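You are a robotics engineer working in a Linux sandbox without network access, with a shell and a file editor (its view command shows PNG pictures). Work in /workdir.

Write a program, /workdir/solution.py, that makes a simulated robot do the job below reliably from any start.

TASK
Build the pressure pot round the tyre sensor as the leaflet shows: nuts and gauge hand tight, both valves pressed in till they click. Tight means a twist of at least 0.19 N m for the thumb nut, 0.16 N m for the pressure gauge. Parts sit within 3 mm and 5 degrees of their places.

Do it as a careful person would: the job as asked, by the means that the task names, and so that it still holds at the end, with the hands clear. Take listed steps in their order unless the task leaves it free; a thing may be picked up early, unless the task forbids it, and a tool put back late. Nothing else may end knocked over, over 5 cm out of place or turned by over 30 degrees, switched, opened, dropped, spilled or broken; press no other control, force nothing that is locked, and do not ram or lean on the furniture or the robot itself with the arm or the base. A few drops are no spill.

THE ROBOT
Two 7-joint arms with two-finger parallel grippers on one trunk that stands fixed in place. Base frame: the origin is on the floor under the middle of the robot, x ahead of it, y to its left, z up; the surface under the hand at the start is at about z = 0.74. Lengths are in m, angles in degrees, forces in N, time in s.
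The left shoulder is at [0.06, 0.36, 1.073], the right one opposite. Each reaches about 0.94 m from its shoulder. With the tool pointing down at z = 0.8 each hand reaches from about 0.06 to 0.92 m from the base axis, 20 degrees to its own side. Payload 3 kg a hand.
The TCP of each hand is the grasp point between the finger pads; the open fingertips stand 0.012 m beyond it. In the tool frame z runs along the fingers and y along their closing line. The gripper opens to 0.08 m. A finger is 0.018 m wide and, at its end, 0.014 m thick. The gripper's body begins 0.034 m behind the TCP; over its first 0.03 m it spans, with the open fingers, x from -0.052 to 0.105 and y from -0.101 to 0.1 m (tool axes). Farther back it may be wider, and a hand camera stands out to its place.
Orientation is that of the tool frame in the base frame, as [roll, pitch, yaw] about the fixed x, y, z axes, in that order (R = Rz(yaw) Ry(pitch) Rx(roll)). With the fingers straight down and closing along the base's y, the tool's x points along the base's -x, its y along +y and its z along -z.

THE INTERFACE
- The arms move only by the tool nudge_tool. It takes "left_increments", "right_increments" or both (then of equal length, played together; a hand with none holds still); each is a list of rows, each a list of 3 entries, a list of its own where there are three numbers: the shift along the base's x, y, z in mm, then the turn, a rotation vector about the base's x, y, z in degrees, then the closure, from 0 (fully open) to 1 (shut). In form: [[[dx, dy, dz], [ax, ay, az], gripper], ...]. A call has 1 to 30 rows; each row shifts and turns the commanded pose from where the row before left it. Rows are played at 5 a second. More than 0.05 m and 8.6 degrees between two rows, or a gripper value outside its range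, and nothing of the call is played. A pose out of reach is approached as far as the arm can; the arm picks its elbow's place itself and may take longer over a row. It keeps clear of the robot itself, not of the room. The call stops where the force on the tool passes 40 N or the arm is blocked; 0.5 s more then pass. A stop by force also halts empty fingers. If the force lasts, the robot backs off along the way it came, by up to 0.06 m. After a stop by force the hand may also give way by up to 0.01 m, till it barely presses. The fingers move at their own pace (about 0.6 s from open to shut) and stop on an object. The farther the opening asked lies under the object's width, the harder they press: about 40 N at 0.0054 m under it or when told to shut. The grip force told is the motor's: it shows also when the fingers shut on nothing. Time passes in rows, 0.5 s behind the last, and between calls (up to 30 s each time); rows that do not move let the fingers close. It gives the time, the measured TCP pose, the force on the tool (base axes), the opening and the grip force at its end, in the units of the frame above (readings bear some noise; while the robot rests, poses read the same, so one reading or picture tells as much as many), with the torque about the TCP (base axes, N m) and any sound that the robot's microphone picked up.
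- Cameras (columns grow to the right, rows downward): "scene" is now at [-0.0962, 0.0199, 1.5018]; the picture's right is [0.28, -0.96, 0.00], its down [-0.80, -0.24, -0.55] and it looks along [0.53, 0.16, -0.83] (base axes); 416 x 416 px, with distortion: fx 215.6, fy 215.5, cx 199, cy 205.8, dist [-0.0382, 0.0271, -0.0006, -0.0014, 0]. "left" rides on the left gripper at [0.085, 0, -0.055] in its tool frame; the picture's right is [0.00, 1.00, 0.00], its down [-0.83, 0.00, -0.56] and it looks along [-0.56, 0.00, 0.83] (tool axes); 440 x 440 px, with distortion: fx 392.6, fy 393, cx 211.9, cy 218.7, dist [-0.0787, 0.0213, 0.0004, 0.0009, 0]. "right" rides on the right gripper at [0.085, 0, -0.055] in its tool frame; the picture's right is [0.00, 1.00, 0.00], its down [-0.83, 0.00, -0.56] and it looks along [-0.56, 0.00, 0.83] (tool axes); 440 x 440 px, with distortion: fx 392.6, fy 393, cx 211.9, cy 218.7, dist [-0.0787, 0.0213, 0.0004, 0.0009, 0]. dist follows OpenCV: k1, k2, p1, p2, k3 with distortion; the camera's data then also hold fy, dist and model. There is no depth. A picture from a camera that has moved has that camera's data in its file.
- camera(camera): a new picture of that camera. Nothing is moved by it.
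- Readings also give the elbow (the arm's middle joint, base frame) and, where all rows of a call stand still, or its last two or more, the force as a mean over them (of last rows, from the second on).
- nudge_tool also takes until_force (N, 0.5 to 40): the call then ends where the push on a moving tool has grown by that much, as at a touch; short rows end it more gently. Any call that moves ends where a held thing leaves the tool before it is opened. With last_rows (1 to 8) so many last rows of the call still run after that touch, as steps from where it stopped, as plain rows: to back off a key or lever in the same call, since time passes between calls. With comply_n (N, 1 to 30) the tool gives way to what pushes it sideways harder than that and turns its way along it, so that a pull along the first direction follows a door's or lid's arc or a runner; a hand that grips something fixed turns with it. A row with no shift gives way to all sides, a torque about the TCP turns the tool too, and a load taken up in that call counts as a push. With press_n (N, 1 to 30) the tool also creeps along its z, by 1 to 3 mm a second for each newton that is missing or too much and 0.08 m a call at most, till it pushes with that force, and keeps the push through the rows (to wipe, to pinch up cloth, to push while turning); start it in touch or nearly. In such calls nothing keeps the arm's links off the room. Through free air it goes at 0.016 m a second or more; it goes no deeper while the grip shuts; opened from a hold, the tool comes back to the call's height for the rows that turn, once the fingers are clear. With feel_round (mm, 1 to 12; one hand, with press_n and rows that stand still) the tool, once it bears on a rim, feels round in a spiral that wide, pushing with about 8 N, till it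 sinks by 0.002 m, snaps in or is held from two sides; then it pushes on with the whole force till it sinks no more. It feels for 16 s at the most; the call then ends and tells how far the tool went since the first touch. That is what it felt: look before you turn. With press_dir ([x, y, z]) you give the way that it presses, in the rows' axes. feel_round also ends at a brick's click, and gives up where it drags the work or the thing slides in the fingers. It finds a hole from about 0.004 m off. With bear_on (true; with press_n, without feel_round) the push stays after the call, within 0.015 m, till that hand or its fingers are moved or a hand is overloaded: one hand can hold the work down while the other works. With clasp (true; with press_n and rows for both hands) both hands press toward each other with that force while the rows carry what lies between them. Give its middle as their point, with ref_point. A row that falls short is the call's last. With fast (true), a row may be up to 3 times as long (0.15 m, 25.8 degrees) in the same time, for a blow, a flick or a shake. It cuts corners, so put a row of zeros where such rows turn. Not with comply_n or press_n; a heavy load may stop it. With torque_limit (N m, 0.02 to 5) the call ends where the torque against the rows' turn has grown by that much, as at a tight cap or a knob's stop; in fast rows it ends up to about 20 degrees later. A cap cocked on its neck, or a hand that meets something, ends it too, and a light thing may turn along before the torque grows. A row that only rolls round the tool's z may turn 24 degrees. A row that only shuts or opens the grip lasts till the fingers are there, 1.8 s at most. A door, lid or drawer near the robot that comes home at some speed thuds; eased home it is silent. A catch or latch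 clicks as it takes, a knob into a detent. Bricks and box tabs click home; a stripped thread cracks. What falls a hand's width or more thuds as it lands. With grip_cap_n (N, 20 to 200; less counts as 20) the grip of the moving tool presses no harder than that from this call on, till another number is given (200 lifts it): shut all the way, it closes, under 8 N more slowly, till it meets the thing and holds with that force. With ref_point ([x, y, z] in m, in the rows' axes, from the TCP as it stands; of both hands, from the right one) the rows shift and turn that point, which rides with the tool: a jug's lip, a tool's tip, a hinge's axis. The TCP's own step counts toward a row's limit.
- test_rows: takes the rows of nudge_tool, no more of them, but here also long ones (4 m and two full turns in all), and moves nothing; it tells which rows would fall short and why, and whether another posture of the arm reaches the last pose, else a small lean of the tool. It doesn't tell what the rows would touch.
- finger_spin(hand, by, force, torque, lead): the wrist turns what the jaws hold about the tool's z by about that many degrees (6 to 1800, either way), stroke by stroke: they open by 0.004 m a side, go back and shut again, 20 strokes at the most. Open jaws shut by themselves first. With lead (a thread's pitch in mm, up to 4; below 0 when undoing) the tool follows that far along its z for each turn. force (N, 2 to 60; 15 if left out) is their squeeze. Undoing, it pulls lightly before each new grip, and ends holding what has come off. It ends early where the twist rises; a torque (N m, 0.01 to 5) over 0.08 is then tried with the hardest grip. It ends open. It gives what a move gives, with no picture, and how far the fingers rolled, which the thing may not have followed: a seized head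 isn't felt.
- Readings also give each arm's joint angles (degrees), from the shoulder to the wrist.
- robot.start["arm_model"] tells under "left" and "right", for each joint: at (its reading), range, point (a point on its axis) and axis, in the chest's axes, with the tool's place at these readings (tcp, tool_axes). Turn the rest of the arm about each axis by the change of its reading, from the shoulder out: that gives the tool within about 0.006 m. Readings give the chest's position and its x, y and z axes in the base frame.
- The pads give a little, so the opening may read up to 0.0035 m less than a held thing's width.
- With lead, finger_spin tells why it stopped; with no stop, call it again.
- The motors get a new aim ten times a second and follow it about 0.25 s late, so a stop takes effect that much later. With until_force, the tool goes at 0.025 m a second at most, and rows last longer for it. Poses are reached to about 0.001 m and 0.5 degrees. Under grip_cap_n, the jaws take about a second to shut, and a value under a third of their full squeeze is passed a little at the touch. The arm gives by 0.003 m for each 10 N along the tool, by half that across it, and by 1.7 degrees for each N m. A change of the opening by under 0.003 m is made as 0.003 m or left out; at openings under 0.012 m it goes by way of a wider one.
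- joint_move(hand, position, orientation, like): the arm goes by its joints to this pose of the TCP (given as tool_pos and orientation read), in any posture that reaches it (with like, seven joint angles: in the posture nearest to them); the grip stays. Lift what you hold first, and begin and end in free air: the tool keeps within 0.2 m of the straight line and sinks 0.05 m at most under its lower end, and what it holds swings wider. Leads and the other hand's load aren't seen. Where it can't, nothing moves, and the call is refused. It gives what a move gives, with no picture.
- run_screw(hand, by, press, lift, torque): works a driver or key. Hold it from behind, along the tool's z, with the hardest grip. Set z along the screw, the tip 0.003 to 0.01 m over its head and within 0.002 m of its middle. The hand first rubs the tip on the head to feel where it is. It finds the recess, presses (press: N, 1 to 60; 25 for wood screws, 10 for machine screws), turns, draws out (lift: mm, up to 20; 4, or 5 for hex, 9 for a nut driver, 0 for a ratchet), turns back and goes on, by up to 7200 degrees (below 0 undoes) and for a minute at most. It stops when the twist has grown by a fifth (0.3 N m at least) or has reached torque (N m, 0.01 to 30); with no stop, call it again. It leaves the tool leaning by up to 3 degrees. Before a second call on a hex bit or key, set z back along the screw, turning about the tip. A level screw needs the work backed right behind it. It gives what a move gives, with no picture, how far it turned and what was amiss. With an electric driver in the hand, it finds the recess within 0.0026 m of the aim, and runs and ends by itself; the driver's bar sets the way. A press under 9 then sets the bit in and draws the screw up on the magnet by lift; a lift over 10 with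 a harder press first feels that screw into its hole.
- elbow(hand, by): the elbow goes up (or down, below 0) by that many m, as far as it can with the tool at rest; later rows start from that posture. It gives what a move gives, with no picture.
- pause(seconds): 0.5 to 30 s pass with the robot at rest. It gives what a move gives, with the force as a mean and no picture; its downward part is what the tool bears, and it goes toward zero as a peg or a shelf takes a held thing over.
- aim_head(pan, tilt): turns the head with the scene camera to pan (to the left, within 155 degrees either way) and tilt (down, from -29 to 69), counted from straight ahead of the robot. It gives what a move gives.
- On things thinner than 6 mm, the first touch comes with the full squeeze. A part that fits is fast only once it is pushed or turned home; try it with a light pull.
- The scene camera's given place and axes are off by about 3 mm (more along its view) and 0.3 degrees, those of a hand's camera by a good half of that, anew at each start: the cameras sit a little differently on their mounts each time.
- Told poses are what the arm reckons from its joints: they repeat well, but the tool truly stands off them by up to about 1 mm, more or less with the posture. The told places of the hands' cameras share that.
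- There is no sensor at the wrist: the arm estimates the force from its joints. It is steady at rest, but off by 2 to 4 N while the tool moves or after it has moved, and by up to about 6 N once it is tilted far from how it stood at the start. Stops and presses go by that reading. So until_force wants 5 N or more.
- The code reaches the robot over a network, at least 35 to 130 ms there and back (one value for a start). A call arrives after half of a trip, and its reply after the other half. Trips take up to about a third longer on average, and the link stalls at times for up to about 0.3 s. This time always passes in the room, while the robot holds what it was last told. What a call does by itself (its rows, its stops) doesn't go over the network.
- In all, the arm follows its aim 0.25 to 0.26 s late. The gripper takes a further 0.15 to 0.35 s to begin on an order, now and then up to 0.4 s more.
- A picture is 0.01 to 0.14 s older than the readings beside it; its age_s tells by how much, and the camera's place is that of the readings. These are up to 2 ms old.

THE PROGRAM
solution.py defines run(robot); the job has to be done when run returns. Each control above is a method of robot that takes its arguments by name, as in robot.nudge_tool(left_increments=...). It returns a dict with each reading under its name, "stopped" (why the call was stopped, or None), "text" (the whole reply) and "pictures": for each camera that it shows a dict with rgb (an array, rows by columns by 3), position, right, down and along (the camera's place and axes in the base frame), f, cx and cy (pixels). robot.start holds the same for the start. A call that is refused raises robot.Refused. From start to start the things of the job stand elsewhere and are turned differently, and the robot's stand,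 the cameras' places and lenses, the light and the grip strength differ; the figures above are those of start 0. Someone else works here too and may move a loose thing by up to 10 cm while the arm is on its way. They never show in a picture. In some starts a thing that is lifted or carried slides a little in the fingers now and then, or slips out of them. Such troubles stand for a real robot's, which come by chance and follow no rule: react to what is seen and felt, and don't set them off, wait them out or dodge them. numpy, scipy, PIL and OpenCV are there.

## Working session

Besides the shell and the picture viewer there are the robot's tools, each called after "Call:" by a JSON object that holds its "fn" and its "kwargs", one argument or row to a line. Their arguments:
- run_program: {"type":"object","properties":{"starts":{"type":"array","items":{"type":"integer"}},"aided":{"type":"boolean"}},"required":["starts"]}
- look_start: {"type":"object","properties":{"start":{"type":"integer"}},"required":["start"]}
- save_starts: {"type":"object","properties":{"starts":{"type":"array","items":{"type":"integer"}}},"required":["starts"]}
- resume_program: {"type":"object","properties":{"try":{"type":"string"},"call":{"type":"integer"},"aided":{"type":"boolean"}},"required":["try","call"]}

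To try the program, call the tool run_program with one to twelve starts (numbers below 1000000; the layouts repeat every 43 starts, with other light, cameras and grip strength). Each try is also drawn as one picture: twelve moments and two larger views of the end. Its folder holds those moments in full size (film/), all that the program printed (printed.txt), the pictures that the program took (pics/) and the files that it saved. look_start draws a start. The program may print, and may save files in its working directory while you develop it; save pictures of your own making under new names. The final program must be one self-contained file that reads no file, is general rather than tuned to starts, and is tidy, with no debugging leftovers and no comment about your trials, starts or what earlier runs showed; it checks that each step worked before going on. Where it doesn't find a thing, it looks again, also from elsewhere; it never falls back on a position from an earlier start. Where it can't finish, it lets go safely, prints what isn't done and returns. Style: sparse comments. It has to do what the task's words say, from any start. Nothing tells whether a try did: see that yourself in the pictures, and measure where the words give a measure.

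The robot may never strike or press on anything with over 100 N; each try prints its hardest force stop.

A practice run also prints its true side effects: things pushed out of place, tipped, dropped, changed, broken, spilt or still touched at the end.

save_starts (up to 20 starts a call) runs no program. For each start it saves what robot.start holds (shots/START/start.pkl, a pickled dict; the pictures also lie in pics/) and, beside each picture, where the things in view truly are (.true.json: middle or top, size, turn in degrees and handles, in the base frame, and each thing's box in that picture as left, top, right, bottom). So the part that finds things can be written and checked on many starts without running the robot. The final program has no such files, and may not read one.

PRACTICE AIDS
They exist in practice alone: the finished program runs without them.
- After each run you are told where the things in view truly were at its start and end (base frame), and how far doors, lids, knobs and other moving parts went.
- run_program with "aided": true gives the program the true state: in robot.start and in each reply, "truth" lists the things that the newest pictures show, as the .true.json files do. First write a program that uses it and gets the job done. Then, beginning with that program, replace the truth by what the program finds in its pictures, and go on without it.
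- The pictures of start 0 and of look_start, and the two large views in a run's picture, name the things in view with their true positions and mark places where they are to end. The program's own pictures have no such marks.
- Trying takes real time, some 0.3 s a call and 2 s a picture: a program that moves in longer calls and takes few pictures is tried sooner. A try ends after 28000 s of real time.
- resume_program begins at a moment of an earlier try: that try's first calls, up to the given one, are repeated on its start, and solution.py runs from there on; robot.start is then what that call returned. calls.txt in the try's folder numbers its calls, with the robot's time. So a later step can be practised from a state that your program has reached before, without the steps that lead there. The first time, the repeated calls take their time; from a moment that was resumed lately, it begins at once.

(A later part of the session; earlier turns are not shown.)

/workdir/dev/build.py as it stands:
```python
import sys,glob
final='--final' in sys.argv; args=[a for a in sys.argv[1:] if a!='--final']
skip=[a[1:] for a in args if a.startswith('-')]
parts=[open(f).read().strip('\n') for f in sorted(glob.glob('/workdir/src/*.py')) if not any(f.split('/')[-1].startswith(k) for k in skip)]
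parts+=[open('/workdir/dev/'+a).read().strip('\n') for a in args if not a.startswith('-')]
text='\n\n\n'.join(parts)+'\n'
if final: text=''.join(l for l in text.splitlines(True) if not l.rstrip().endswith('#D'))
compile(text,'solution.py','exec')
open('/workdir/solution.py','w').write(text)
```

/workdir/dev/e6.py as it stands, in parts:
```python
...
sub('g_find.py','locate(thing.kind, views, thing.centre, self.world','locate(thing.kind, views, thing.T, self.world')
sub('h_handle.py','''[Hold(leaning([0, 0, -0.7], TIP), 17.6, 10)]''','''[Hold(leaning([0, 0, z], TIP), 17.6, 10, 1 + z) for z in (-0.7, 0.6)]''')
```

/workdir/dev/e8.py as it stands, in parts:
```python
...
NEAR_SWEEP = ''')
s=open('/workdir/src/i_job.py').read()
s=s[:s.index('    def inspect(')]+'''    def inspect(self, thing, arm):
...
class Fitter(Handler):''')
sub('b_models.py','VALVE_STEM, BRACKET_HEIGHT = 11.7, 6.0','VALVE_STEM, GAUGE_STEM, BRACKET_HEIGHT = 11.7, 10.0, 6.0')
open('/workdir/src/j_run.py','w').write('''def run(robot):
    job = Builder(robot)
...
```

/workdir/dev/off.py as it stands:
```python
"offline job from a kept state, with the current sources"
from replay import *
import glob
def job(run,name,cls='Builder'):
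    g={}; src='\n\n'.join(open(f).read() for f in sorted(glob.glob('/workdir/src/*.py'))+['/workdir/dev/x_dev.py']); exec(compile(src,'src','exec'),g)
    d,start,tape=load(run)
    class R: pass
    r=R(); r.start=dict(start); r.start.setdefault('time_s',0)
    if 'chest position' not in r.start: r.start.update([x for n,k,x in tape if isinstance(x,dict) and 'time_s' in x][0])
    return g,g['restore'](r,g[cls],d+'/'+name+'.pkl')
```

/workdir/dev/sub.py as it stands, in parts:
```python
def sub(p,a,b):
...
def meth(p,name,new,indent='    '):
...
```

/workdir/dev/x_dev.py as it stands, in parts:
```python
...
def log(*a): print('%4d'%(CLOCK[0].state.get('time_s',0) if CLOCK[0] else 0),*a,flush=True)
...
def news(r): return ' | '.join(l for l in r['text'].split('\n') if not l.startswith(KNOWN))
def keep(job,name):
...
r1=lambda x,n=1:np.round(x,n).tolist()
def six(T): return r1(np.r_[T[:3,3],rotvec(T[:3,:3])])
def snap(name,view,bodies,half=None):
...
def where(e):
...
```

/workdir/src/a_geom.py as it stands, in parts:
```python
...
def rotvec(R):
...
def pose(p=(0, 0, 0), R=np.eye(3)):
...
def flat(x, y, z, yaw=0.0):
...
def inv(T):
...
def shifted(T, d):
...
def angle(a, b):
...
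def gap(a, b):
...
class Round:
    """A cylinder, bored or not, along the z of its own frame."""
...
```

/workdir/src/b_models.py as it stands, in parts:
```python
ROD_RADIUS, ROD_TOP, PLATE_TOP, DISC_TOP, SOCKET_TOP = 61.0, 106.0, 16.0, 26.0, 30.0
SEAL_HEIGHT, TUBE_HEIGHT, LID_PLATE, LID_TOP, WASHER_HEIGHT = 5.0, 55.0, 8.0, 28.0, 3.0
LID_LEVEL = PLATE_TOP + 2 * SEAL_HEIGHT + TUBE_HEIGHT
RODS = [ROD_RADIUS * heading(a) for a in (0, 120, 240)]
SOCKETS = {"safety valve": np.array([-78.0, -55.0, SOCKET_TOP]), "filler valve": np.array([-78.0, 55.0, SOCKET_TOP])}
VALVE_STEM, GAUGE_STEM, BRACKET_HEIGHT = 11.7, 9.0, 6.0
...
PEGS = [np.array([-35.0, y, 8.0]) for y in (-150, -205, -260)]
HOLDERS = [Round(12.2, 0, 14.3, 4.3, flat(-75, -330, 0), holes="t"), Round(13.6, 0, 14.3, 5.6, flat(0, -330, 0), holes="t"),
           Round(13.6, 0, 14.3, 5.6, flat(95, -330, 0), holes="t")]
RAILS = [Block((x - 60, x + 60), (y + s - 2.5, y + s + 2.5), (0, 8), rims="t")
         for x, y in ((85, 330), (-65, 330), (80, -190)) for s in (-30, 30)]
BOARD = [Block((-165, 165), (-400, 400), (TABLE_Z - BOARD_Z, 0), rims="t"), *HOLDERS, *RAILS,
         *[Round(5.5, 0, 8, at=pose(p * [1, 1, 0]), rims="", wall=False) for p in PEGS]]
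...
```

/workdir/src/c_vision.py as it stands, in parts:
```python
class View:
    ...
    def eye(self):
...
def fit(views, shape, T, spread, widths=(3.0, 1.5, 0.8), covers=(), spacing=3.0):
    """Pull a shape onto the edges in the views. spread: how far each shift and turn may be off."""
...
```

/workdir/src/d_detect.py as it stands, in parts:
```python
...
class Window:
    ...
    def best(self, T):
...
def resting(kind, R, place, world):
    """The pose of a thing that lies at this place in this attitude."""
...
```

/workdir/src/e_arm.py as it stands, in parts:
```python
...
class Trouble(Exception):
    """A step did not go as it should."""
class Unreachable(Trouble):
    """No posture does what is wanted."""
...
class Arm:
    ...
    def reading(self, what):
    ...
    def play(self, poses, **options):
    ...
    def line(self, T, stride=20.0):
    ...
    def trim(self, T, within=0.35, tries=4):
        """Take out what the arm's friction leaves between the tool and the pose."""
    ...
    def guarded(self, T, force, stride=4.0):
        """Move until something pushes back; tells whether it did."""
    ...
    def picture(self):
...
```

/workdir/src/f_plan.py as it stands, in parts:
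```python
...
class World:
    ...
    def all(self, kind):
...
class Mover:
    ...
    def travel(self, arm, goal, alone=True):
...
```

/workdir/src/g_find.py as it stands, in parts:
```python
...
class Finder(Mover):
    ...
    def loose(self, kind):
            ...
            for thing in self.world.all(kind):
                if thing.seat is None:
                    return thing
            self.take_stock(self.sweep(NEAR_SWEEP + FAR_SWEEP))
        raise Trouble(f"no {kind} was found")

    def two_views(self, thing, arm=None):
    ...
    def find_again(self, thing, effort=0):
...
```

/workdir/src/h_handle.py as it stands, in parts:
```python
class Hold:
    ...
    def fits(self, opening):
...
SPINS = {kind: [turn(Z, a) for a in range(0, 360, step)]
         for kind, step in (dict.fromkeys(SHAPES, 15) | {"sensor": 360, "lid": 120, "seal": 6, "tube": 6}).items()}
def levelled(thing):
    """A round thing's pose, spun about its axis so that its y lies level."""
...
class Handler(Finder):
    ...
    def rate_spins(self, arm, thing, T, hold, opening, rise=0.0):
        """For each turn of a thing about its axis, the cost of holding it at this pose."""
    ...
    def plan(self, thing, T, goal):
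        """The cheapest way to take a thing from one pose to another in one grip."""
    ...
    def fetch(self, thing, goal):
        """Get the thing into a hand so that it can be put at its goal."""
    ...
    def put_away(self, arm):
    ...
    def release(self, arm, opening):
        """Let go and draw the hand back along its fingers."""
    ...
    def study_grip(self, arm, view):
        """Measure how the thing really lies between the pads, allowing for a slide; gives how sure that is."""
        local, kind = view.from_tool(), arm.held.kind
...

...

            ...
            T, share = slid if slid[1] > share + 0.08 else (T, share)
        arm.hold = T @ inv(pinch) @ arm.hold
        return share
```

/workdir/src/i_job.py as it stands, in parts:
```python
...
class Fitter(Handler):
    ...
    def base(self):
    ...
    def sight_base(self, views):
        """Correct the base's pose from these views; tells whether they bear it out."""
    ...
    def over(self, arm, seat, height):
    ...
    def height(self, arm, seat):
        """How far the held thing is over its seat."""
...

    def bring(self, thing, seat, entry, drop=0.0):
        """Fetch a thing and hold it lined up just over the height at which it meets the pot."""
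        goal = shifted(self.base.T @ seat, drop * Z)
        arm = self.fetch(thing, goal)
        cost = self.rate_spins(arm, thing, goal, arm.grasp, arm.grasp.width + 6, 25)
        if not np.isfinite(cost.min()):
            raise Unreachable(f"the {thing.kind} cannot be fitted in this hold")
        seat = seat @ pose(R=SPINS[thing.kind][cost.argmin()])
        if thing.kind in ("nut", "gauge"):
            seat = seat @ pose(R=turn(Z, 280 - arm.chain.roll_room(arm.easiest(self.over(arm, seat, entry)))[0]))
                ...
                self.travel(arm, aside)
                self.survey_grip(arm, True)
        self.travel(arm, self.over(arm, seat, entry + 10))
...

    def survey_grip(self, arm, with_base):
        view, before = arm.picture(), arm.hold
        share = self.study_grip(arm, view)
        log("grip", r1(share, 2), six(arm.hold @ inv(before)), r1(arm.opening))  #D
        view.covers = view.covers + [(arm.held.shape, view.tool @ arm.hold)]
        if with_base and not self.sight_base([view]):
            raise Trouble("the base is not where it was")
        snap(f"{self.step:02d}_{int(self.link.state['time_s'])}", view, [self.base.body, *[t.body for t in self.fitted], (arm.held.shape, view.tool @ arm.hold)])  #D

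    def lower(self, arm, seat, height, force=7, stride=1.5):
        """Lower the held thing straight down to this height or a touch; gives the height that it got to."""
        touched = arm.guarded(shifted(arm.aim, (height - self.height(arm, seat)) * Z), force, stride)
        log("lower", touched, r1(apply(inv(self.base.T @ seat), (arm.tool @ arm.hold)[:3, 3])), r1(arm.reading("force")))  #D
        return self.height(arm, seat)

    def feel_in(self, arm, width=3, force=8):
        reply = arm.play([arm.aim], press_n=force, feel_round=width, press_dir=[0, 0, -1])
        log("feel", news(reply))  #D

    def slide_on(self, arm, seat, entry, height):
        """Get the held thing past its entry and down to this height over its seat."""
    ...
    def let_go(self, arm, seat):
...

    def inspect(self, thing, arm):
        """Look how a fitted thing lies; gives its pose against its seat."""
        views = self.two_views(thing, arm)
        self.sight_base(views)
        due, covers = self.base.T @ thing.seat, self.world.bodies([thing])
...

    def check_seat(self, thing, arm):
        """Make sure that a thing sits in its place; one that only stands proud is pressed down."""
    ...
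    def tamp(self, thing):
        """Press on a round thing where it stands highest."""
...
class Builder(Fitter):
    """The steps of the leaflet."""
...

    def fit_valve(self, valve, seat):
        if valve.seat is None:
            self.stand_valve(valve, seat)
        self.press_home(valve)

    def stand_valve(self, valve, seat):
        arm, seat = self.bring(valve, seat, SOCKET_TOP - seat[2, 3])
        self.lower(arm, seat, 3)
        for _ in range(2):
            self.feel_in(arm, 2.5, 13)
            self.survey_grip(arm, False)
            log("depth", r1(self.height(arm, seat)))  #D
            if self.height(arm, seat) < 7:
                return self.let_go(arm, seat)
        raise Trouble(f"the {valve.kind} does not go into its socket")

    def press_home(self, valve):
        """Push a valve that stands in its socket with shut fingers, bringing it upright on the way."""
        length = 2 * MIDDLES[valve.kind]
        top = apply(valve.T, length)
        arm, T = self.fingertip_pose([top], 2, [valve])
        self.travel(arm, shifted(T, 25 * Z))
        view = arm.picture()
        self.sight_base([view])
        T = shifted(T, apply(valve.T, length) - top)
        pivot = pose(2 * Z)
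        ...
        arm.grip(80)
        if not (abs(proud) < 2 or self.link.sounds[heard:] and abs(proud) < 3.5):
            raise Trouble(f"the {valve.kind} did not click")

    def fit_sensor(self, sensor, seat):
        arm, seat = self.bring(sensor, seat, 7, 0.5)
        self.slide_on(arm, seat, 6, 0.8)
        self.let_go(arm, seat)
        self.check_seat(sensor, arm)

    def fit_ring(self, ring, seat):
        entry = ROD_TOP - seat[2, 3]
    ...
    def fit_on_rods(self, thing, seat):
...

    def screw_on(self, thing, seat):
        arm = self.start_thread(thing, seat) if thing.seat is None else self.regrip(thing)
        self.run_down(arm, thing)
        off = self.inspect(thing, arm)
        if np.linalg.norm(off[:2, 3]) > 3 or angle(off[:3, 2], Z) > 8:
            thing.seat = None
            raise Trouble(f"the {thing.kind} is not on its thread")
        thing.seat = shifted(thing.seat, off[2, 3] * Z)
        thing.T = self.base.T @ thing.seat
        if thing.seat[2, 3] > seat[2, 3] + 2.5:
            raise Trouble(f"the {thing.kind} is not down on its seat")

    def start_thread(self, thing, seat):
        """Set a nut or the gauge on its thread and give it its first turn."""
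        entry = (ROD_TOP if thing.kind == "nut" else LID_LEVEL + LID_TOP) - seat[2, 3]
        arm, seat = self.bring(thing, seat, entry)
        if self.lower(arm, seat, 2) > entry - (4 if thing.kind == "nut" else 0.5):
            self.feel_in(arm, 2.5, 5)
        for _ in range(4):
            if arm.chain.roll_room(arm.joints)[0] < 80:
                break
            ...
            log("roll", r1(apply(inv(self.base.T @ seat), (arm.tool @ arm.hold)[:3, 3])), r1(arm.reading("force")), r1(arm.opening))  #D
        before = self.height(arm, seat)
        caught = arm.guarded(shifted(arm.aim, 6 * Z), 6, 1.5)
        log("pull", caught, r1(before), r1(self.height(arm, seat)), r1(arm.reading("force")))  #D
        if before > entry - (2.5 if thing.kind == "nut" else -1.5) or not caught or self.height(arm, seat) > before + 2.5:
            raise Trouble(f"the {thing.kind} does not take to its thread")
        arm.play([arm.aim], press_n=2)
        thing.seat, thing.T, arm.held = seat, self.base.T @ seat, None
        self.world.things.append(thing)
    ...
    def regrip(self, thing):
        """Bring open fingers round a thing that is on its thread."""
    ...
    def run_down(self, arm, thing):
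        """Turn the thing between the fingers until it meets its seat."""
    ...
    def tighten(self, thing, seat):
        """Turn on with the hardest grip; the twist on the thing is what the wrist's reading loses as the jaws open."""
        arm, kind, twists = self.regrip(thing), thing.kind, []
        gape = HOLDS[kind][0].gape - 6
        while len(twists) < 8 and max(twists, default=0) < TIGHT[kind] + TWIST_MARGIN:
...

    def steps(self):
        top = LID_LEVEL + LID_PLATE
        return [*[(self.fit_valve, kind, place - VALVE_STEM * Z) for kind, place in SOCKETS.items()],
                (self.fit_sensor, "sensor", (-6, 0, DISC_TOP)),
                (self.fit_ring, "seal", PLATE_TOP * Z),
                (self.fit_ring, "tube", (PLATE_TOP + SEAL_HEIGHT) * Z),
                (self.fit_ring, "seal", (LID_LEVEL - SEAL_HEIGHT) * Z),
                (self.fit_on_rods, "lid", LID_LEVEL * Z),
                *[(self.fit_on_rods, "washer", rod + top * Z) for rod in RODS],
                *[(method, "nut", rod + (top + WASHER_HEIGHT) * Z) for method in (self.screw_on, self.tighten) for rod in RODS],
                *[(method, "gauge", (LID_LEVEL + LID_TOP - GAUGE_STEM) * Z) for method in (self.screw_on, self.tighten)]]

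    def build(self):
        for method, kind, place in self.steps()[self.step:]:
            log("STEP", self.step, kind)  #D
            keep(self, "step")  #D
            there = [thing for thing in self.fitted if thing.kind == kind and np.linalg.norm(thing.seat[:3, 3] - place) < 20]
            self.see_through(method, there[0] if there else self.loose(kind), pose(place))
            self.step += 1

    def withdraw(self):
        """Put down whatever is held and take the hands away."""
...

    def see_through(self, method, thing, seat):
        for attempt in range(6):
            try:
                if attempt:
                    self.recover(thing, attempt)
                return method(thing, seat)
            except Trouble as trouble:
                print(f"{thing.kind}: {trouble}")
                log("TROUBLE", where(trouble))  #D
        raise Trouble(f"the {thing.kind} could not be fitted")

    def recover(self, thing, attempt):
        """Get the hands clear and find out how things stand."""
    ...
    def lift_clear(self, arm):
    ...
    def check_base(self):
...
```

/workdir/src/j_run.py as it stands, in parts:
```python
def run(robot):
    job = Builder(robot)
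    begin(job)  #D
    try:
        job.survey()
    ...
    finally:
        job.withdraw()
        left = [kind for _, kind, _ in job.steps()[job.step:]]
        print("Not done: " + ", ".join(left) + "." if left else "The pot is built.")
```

```bash
cd /workdir/dev; cat > /tmp/e2.py <<'EOF'
from sub import *
sub('b_models.py','''HOLDERS = [Round(12.2, 0, 14.3, 4.3, flat(-75, -330, 0), holes="t"), Round(13.6, 0, 14.3, 5.6, flat(0, -330, 0), holes="t"),
           Round(13.6, 0, 14.3, 5.6, flat(95, -330, 0), holes="t")]
''','''HOLDER_TOP = 14.3
HOLDERS = {kind: Round(radius, 0, HOLDER_TOP, bore, flat(x, -330, 0), holes="t")
           for kind, x, radius, bore in (("safety valve", -75, 12.2, 4.3), ("filler valve", 0, 13.6, 5.6), ("gauge", 95, 13.6, 5.6))}
''')
sub('b_models.py','*HOLDERS, *RAILS','*HOLDERS.values(), *RAILS')
sub('i_job.py','''        goal = shifted(self.base.T @ seat, drop * Z)
        arm = self.fetch(thing, goal)
        cost = self.rate_spins(arm, thing, goal, arm.grasp, arm.grasp.width + 6, 25)
        if not np.isfinite(cost.min()):
            raise Unreachable(f"the {thing.kind} cannot be fitted in this hold")
        seat = seat @ pose(R=SPINS[thing.kind][cost.argmin()])
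''','''        arm, seat = self.fetch_for(thing, seat, drop)
''')
sub('i_job.py','''    def bring(self''','''    def fetch_for(self, thing, seat, drop=0.0):
        """Get a thing into a hand; gives that hand, and the seat turned as suits it best."""
        goal = shifted(self.base.T @ seat, drop * Z)
        arm = self.fetch(thing, goal)
        cost = self.rate_spins(arm, thing, goal, arm.grasp, arm.grasp.width + 6, 25)
        if not np.isfinite(cost.min()):
            raise Unreachable(f"the {thing.kind} cannot be fitted in this hold")
        return arm, seat @ pose(R=SPINS[thing.kind][cost.argmin()])

    def bring(self''')
meth('i_job.py','survey_grip','''
    def survey_grip(self, arm, with_base):
        view = arm.picture()
        before = arm.hold  #D
        share = self.study_grip(arm, view)  #D
        log("grip", r1(share, 2), six(arm.hold @ inv(before)), r1(arm.opening))  #D
        arm.hold = before  #D
        self.study_grip(arm, view)
        view.covers = view.covers + [(arm.held.shape, view.tool @ arm.hold)]
        if with_base and not self.sight_base([view]):
            raise Trouble("the base is not where it was")
        snap(f"{self.step:02d}_{int(self.link.state['time_s'])}", view, [self.base.body, *[t.body for t in self.fitted], (arm.held.shape, view.tool @ arm.hold)])  #D
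        return view
''')
sub('i_job.py','''        before = arm.hold  #D
        share = self.study_grip(arm, view)  #D
        log("grip", r1(share, 2), six(arm.hold @ inv(before)), r1(arm.opening))  #D
        arm.hold = before  #D
''','')
sub('h_handle.py','''        arm.hold = T @ inv(pinch) @ arm.hold
        return share''','''        arm.hold = T @ inv(pinch) @ arm.hold
        log("grip", r1(share, 2), six(T @ inv(pinch)), r1(arm.opening))  #D''')
sub('h_handle.py','''allowing for a slide; gives how sure that is."""''','''allowing for a slide."""''')
sub('i_job.py','''        touched = arm.guarded(shifted(arm.aim, (height - self.height(arm, seat)) * Z), force, stride)
        log("lower", touched, r1(''','''        arm.guarded(shifted(arm.aim, (height - self.height(arm, seat)) * Z), force, stride)
        log("lower", bool(self.link.state["stopped"]), r1(''')
sub('i_job.py','''        reply = arm.play([arm.aim], press_n=force, feel_round=width, press_dir=[0, 0, -1])
        log("feel", news(reply))  #D''','''        arm.play([arm.aim], press_n=force, feel_round=width, press_dir=[0, 0, -1])
        log("feel", news(self.link.state))  #D''')
meth('i_job.py','fit_valve','''
    def fit_valve(self, valve, seat):
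        if valve.seat is None:
            try:
                self.stand_valve(valve, seat)
            except Unreachable:
                if angle((self.holder(valve).tool @ self.holder(valve).hold if self.holder(valve) else valve.T)[:3, 2], Z) < 20:
                    raise
                self.stand_in_holder(valve)
                self.stand_valve(valve, seat)
        self.press_home(valve)

    def stand_in_holder(self, valve):
        """Set a fallen valve upright again, for a socket that can only be reached from above."""
        holder, board = HOLDERS[valve.kind], self.world.board
        arm, seat = self.fetch_for(valve, inv(self.base.T) @ board @ holder.at @ pose((HOLDER_TOP - VALVE_STEM) * Z))
        self.travel(arm, self.over(arm, seat, VALVE_STEM + 12))
        seen = fit([self.survey_grip(arm, False)], [holder], board, [2, 2, 0, 0, 0, 0], (4, 2, 1.2, 0.8), spacing=2)[0]
        log("holder", six(inv(board) @ seen))  #D
        seat = inv(self.base.T) @ seen @ inv(board) @ self.base.T @ seat
        arm.line(self.over(arm, seat, VALVE_STEM + 3))
        arm.trim(self.over(arm, seat, VALVE_STEM + 3))
        self.slide_on(arm, seat, VALVE_STEM - 2, 0.5)
        self.release(arm, arm.grasp.width + 7)
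''')
sub('i_job.py','''            try:
                self.stand_valve(valve, seat)
            except Unreachable:
                if angle((self.holder(valve).tool @ self.holder(valve).hold if self.holder(valve) else valve.T)[:3, 2], Z) < 20:
                    raise
''','''            try:
                self.stand_valve(valve, seat)
            except Unreachable:
                if angle(valve.T[:3, 2], Z) < 20:
                    raise
''')
sub('i_job.py','''        if not (abs(proud) < 2 or self.link.sounds[heard:] and abs(proud) < 3.5):
''','''        if not (abs(proud) < 2 or self.link.sounds[heard:] and abs(proud) < 3.5):
            valve.seat = valve.seat if -3.5 < proud < 9 else None
''')
meth('i_job.py','fit_sensor','''
    def fit_sensor(self, sensor, seat):
        arm, seat = self.bring(sensor, seat, 7, 0.5)
        self.slide_on(arm, seat, 6, 0.8)
        self.let_go(arm, seat)
        self.check_seat(sensor, arm)
''')
sub('i_job.py','''        before = self.height(arm, seat)
        caught = arm.guarded(shifted(arm.aim, 6 * Z), 6, 1.5)
        log("pull", caught, r1(before), r1(self.height(arm, seat)), r1(arm.reading("force")))  #D
        if before > entry - (2.5 if thing.kind == "nut" else -1.5) or not caught or self.height(arm, seat) > before + 2.5:
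            raise Trouble(f"the {thing.kind} does not take to its thread")
        arm.play([arm.aim], press_n=2)
''','''        for _ in range(2):
            before = self.height(arm, seat)
            if not arm.guarded(shifted(arm.aim, 6 * Z), 6, 1.5):
                raise Trouble(f"the {thing.kind} does not take to its thread")
            after = self.height(arm, seat)
            log("pull", r1(before), r1(after), r1(arm.reading("force")))  #D
            arm.play([arm.aim], press_n=2)
            if after < min(before + 2.5, entry - 2):
                break
''')
meth('i_job.py','screw_on','''
    def screw_on(self, thing, seat):
        if thing.seat is None:
            arm = self.start_thread(thing, seat)
        else:
            self.check_thread(thing, None)
            arm = self.regrip(thing)
        self.run_down(arm, thing)
        self.check_thread(thing, arm)
        if thing.seat[2, 3] > seat[2, 3] + 2.5:
            raise Trouble(f"the {thing.kind} is not down on its seat")

    def check_thread(self, thing, arm):
        off = self.inspect(thing, arm)
        if np.linalg.norm(off[:2, 3]) > 3 or angle(off[:3, 2], Z) > 8:
            thing.seat = None
            raise Trouble(f"the {thing.kind} is not on its thread")
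        thing.seat = shifted(thing.seat, off[2, 3] * Z)
        thing.T = self.base.T @ thing.seat
''')
sub('i_job.py','''        arm, kind, twists = self.regrip(thing), thing.kind, []
''','''        if thing.seat is None:
            self.screw_on(thing, seat)
        arm, kind, twists = self.regrip(thing), thing.kind, []
''')
meth('i_job.py','see_through','''
    def see_through(self, method, thing, seat):
        for attempt in range(6):
            try:
                if attempt:
                    self.recover(thing, seat, attempt)
                return method(thing, seat)
            except Trouble as trouble:
                print(f"{thing.kind}: {trouble}")
                log("TROUBLE", where(trouble))  #D
        raise Trouble(f"the {thing.kind} could not be fitted")
''')
meth('i_job.py','recover','''
    def recover(self, thing, seat, attempt):
        """Get the hands clear and find out how things stand; what was lost right over its seat is first sought there."""
        lost = False
        for arm in self.arms:
            arm.aim = arm.tool
            if arm.held and not arm.grasp.fits(arm.opening):
                self.release(arm, min(arm.opening + 8, 80))
                lost = True
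            self.lift_clear(arm)
        if lost and gap(thing.T[:3, 3], (self.base.T @ seat)[:3, 3]) < 4:
            thing.seat, thing.T = seat, self.base.T @ seat
        elif lost:
            thing.T = resting(thing.kind, np.eye(3), thing.centre, self.world)
            self.find_again(thing)
        self.check_base()
        if self.holder(thing) and attempt % 2 == 0:
            self.put_away(self.holder(thing))
''')
EOF
PYTHONPATH=. python3 /tmp/e2.py; sed -n '/def fit_sensor/,/def screw_on/p' ../src/i_job.py
```

```text
    def fit_sensor(self, sensor, seat):
        arm, seat = self.bring(sensor, seat, 7, 0.5)
        self.slide_on(arm, seat, 6, 0.8)
        self.let_go(arm, seat)
        self.check_seat(sensor, arm)

    def fit_ring(self, ring, seat):
        entry = ROD_TOP - seat[2, 3]
        drop = DISC_TOP - PLATE_TOP - 1 if seat[2, 3] < PLATE_TOP + 1 else 0.3
        arm, seat = self.bring(ring, seat, entry, drop)
        near = max(drop, DISC_TOP - seat[2, 3]) + 4
        self.lower(arm, seat, near, 7, 4)
        self.survey_grip(arm, True)
        arm.trim(self.over(arm, seat, near))
        self.lower(arm, seat, drop - 3)
        self.let_go(arm, seat)
        self.check_seat(ring, arm)

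    def fit_on_rods(self, thing, seat):
        entry = ROD_TOP - seat[2, 3]
        arm, seat = self.bring(thing, seat, entry, 2 if thing.kind == "lid" else 6)
        self.slide_on(arm, seat, entry, -1 if thing.kind == "lid" else max(2, TIP + 1 - arm.hold[2, 3]))
        self.let_go(arm, seat)
        self.check_seat(thing, arm)

    def screw_on(self, thing, seat):
```

```bash
cd /workdir/dev; cat > /tmp/e3.py <<'EOF'
from sub import *
meth('i_job.py','fit_valve','''
    def put_valve(self, valve, seat):
        try:
            self.stand_valve(valve, seat)
        except Unreachable:
            if angle(valve.T[:3, 2], Z) < 20:
                raise
            self.stand_in_holder(valve)
            self.stand_valve(valve, seat)
''')
sub('i_job.py','def press_home(self, valve):','def press_home(self, valve, seat):')
sub('i_job.py','valve.seat = valve.seat if -3.5 < proud < 9 else None','valve.seat = seat if -3.5 < proud < 9 else None')
sub('i_job.py','def fit_sensor(','def put_sensor(')
sub('i_job.py','def fit_ring(','def put_ring(')
sub('i_job.py','def fit_on_rods(','def put_on_rods(')
for k in ('sensor','ring'): sub('i_job.py','        self.check_seat(%s, arm)\n'%k,'')
sub('i_job.py','        self.check_seat(thing, arm)\n','')
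meth('i_job.py','screw_on','''
    def screw_on(self, thing, seat):
        self.run_down(self.start_thread(thing, seat), thing)
''')
meth('i_job.py','check_thread','''
    def check_thread(self, thing, seat):
        """Make sure that a nut or the gauge is on its thread and all the way down."""
        for attempt in range(2):
            if attempt:
                self.run_down(self.regrip(thing), thing)
            off = self.inspect(thing)
            if np.linalg.norm(off[:2, 3]) > 3 or angle(off[:3, 2], Z) > 8:
                thing.seat = None
                raise Trouble(f"the {thing.kind} is not on its thread")
            thing.seat = shifted(thing.seat, off[2, 3] * Z)
            thing.T = self.base.T @ thing.seat
            if thing.seat[2, 3] < seat[2, 3] + 2.5:
                return
        raise Trouble(f"the {thing.kind} does not come down on its seat")
''')
sub('i_job.py','''        if thing.seat is None:
            self.screw_on(thing, seat)
        arm, kind, twists''','''        arm, kind, twists''')
sub('i_job.py','''            self.screw_on(thing, seat)
            raise Trouble(f"the {kind} has not come tight")''','''            self.check_thread(thing, seat)
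            raise Trouble(f"the {kind} has not come tight")''')
sub('i_job.py','def inspect(self, thing, arm):','def inspect(self, thing):')
sub('i_job.py','views = self.two_views(thing, arm)\n        self.sight_base','views = self.two_views(thing)\n        self.sight_base')
meth('i_job.py','check_seat','''
    def check_seat(self, thing, seat):
        """Make sure that a thing sits in its place; one that only stands proud is pressed down."""
        off = self.inspect(thing)
        if thing.kind in ("seal", "tube", "lid") and np.linalg.norm(off[:2, 3]) < 4 and 1.8 < off[2, 3] < 16:
            self.tamp(thing)
            off = self.inspect(thing)
        turned = np.linalg.norm(rotvec(off[:3, :3])) if thing.kind == "sensor" else angle(off[:3, 2], Z)
        if thing.kind == "washer" and np.linalg.norm(off[:2, 3]) < 3.5 and off[2, 3] > -4:
            off, turned = np.eye(4), 0
        if np.linalg.norm(off[:2, 3]) > 2.8 or abs(off[2, 3]) > 2.2 or turned > 4:
            thing.seat = None
            raise Trouble(f"the {thing.kind} does not sit in its place")
        thing.seat = thing.seat @ off
''')
meth('i_job.py','steps','''
    def steps(self):
        """Each part in turn with its place on the base, how it is put there and how that is finished and checked."""
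        top, screwing = LID_LEVEL + LID_PLATE, (self.check_thread, self.tighten)
        return [*[(kind, place - VALVE_STEM * Z, self.put_valve, self.press_home) for kind, place in SOCKETS.items()],
                ("sensor", (-6, 0, DISC_TOP), self.put_sensor, self.check_seat),
                ("seal", PLATE_TOP * Z, self.put_ring, self.check_seat),
                ("tube", (PLATE_TOP + SEAL_HEIGHT) * Z, self.put_ring, self.check_seat),
                ("seal", (LID_LEVEL - SEAL_HEIGHT) * Z, self.put_ring, self.check_seat),
                ("lid", LID_LEVEL * Z, self.put_on_rods, self.check_seat),
                *[("washer", rod + top * Z, self.put_on_rods, self.check_seat) for rod in RODS],
                *[("nut", rod + (top + WASHER_HEIGHT) * Z, self.screw_on, finish) for finish in screwing for rod in RODS],
                *[("gauge", (LID_LEVEL + LID_TOP - GAUGE_STEM) * Z, self.screw_on, finish) for finish in screwing]]
''')
meth('i_job.py','build','''
    def build(self):
        for kind, place, put, finish in self.steps()[self.step:]:
            log("STEP", self.step, kind)  #D
            keep(self, "step")  #D
            there = [thing for thing in self.fitted if thing.kind == kind and np.linalg.norm(thing.seat[:3, 3] - place) < 20]
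            self.see_through(there[0] if there else self.loose(kind), pose(place), put, finish)
            self.step += 1
''')
meth('i_job.py','see_through','''
    def see_through(self, thing, seat, put, finish):
        for attempt in range(6):
            try:
                if attempt:
                    self.recover(thing, seat, attempt)
                if thing.seat is None:
                    put(thing, seat)
                return finish(thing, seat)
            except Trouble as trouble:
                print(f"{thing.kind}: {trouble}")
                log("TROUBLE", where(trouble))  #D
        raise Trouble(f"the {thing.kind} could not be fitted")
''')
sub('j_run.py','left = [kind for _, kind, _ in job.steps()[job.step:]]','left = [kind + (" (tightening)" if finish == job.tighten else "") for kind, _, _, finish in job.steps()[job.step:]]')
EOF
PYTHONPATH=. python3 /tmp/e3.py; cat > /tmp/t1.py <<'EOF'
import sys; sys.path.insert(0,'/workdir/dev')
from off import *
import time
g,j=job('035_start3','k00_step'); globals().update(g)
v=j.world.all('safety valve')[0]; print(six(v.T)); v.T=levelled(v)
holder=HOLDERS[v.kind]; T=j.world.board@holder.at@pose((HOLDER_TOP-VALVE_STEM)*Z)
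t=time.time(); p=j.plan(v,v.T,T); print(p.cost,p.arm and p.arm.name,p.hold and six(p.hold.tool),time.time()-t)
goal=j.base.T@pose(SOCKETS[v.kind]-VALVE_STEM*Z)
v.T=T; p=j.plan(v,T,goal); print(p.cost,p.arm and p.arm.name,p.hold and six(p.hold.tool))
EOF
python3 /tmp/t1.py
```

```text
REPLAY OFF right [-165.8, 323.4, 60.4, 0.0, -0.1, 0.1]
REPLAY OFF left [-88.6, 155.3, -150.9, 1.3, 4.9, 29.9]
[578.8, -276.7, 743.1, 58.8, -31.7, 0.0]
2.419351341936154 right [3.1, 0.0, 32.6, -0.0, -130.0, -0.0] 0.4480006694793701
2.3790642505645505 left [0.0, 0.0, 34.0, 0.0, 180.0, 0.0]
```

```bash
cd /workdir/dev; cat > x_part.py <<'EOF'
_steps=Builder.steps
Builder.steps=lambda j:_steps(j)[:3]
def epilogue(j): keep(j,'end')
CAP[:]=[700,900]
EOF
python3 build.py x_dev.py x_part.py; cat x_end.py
```

```text
run=taped(run)
```

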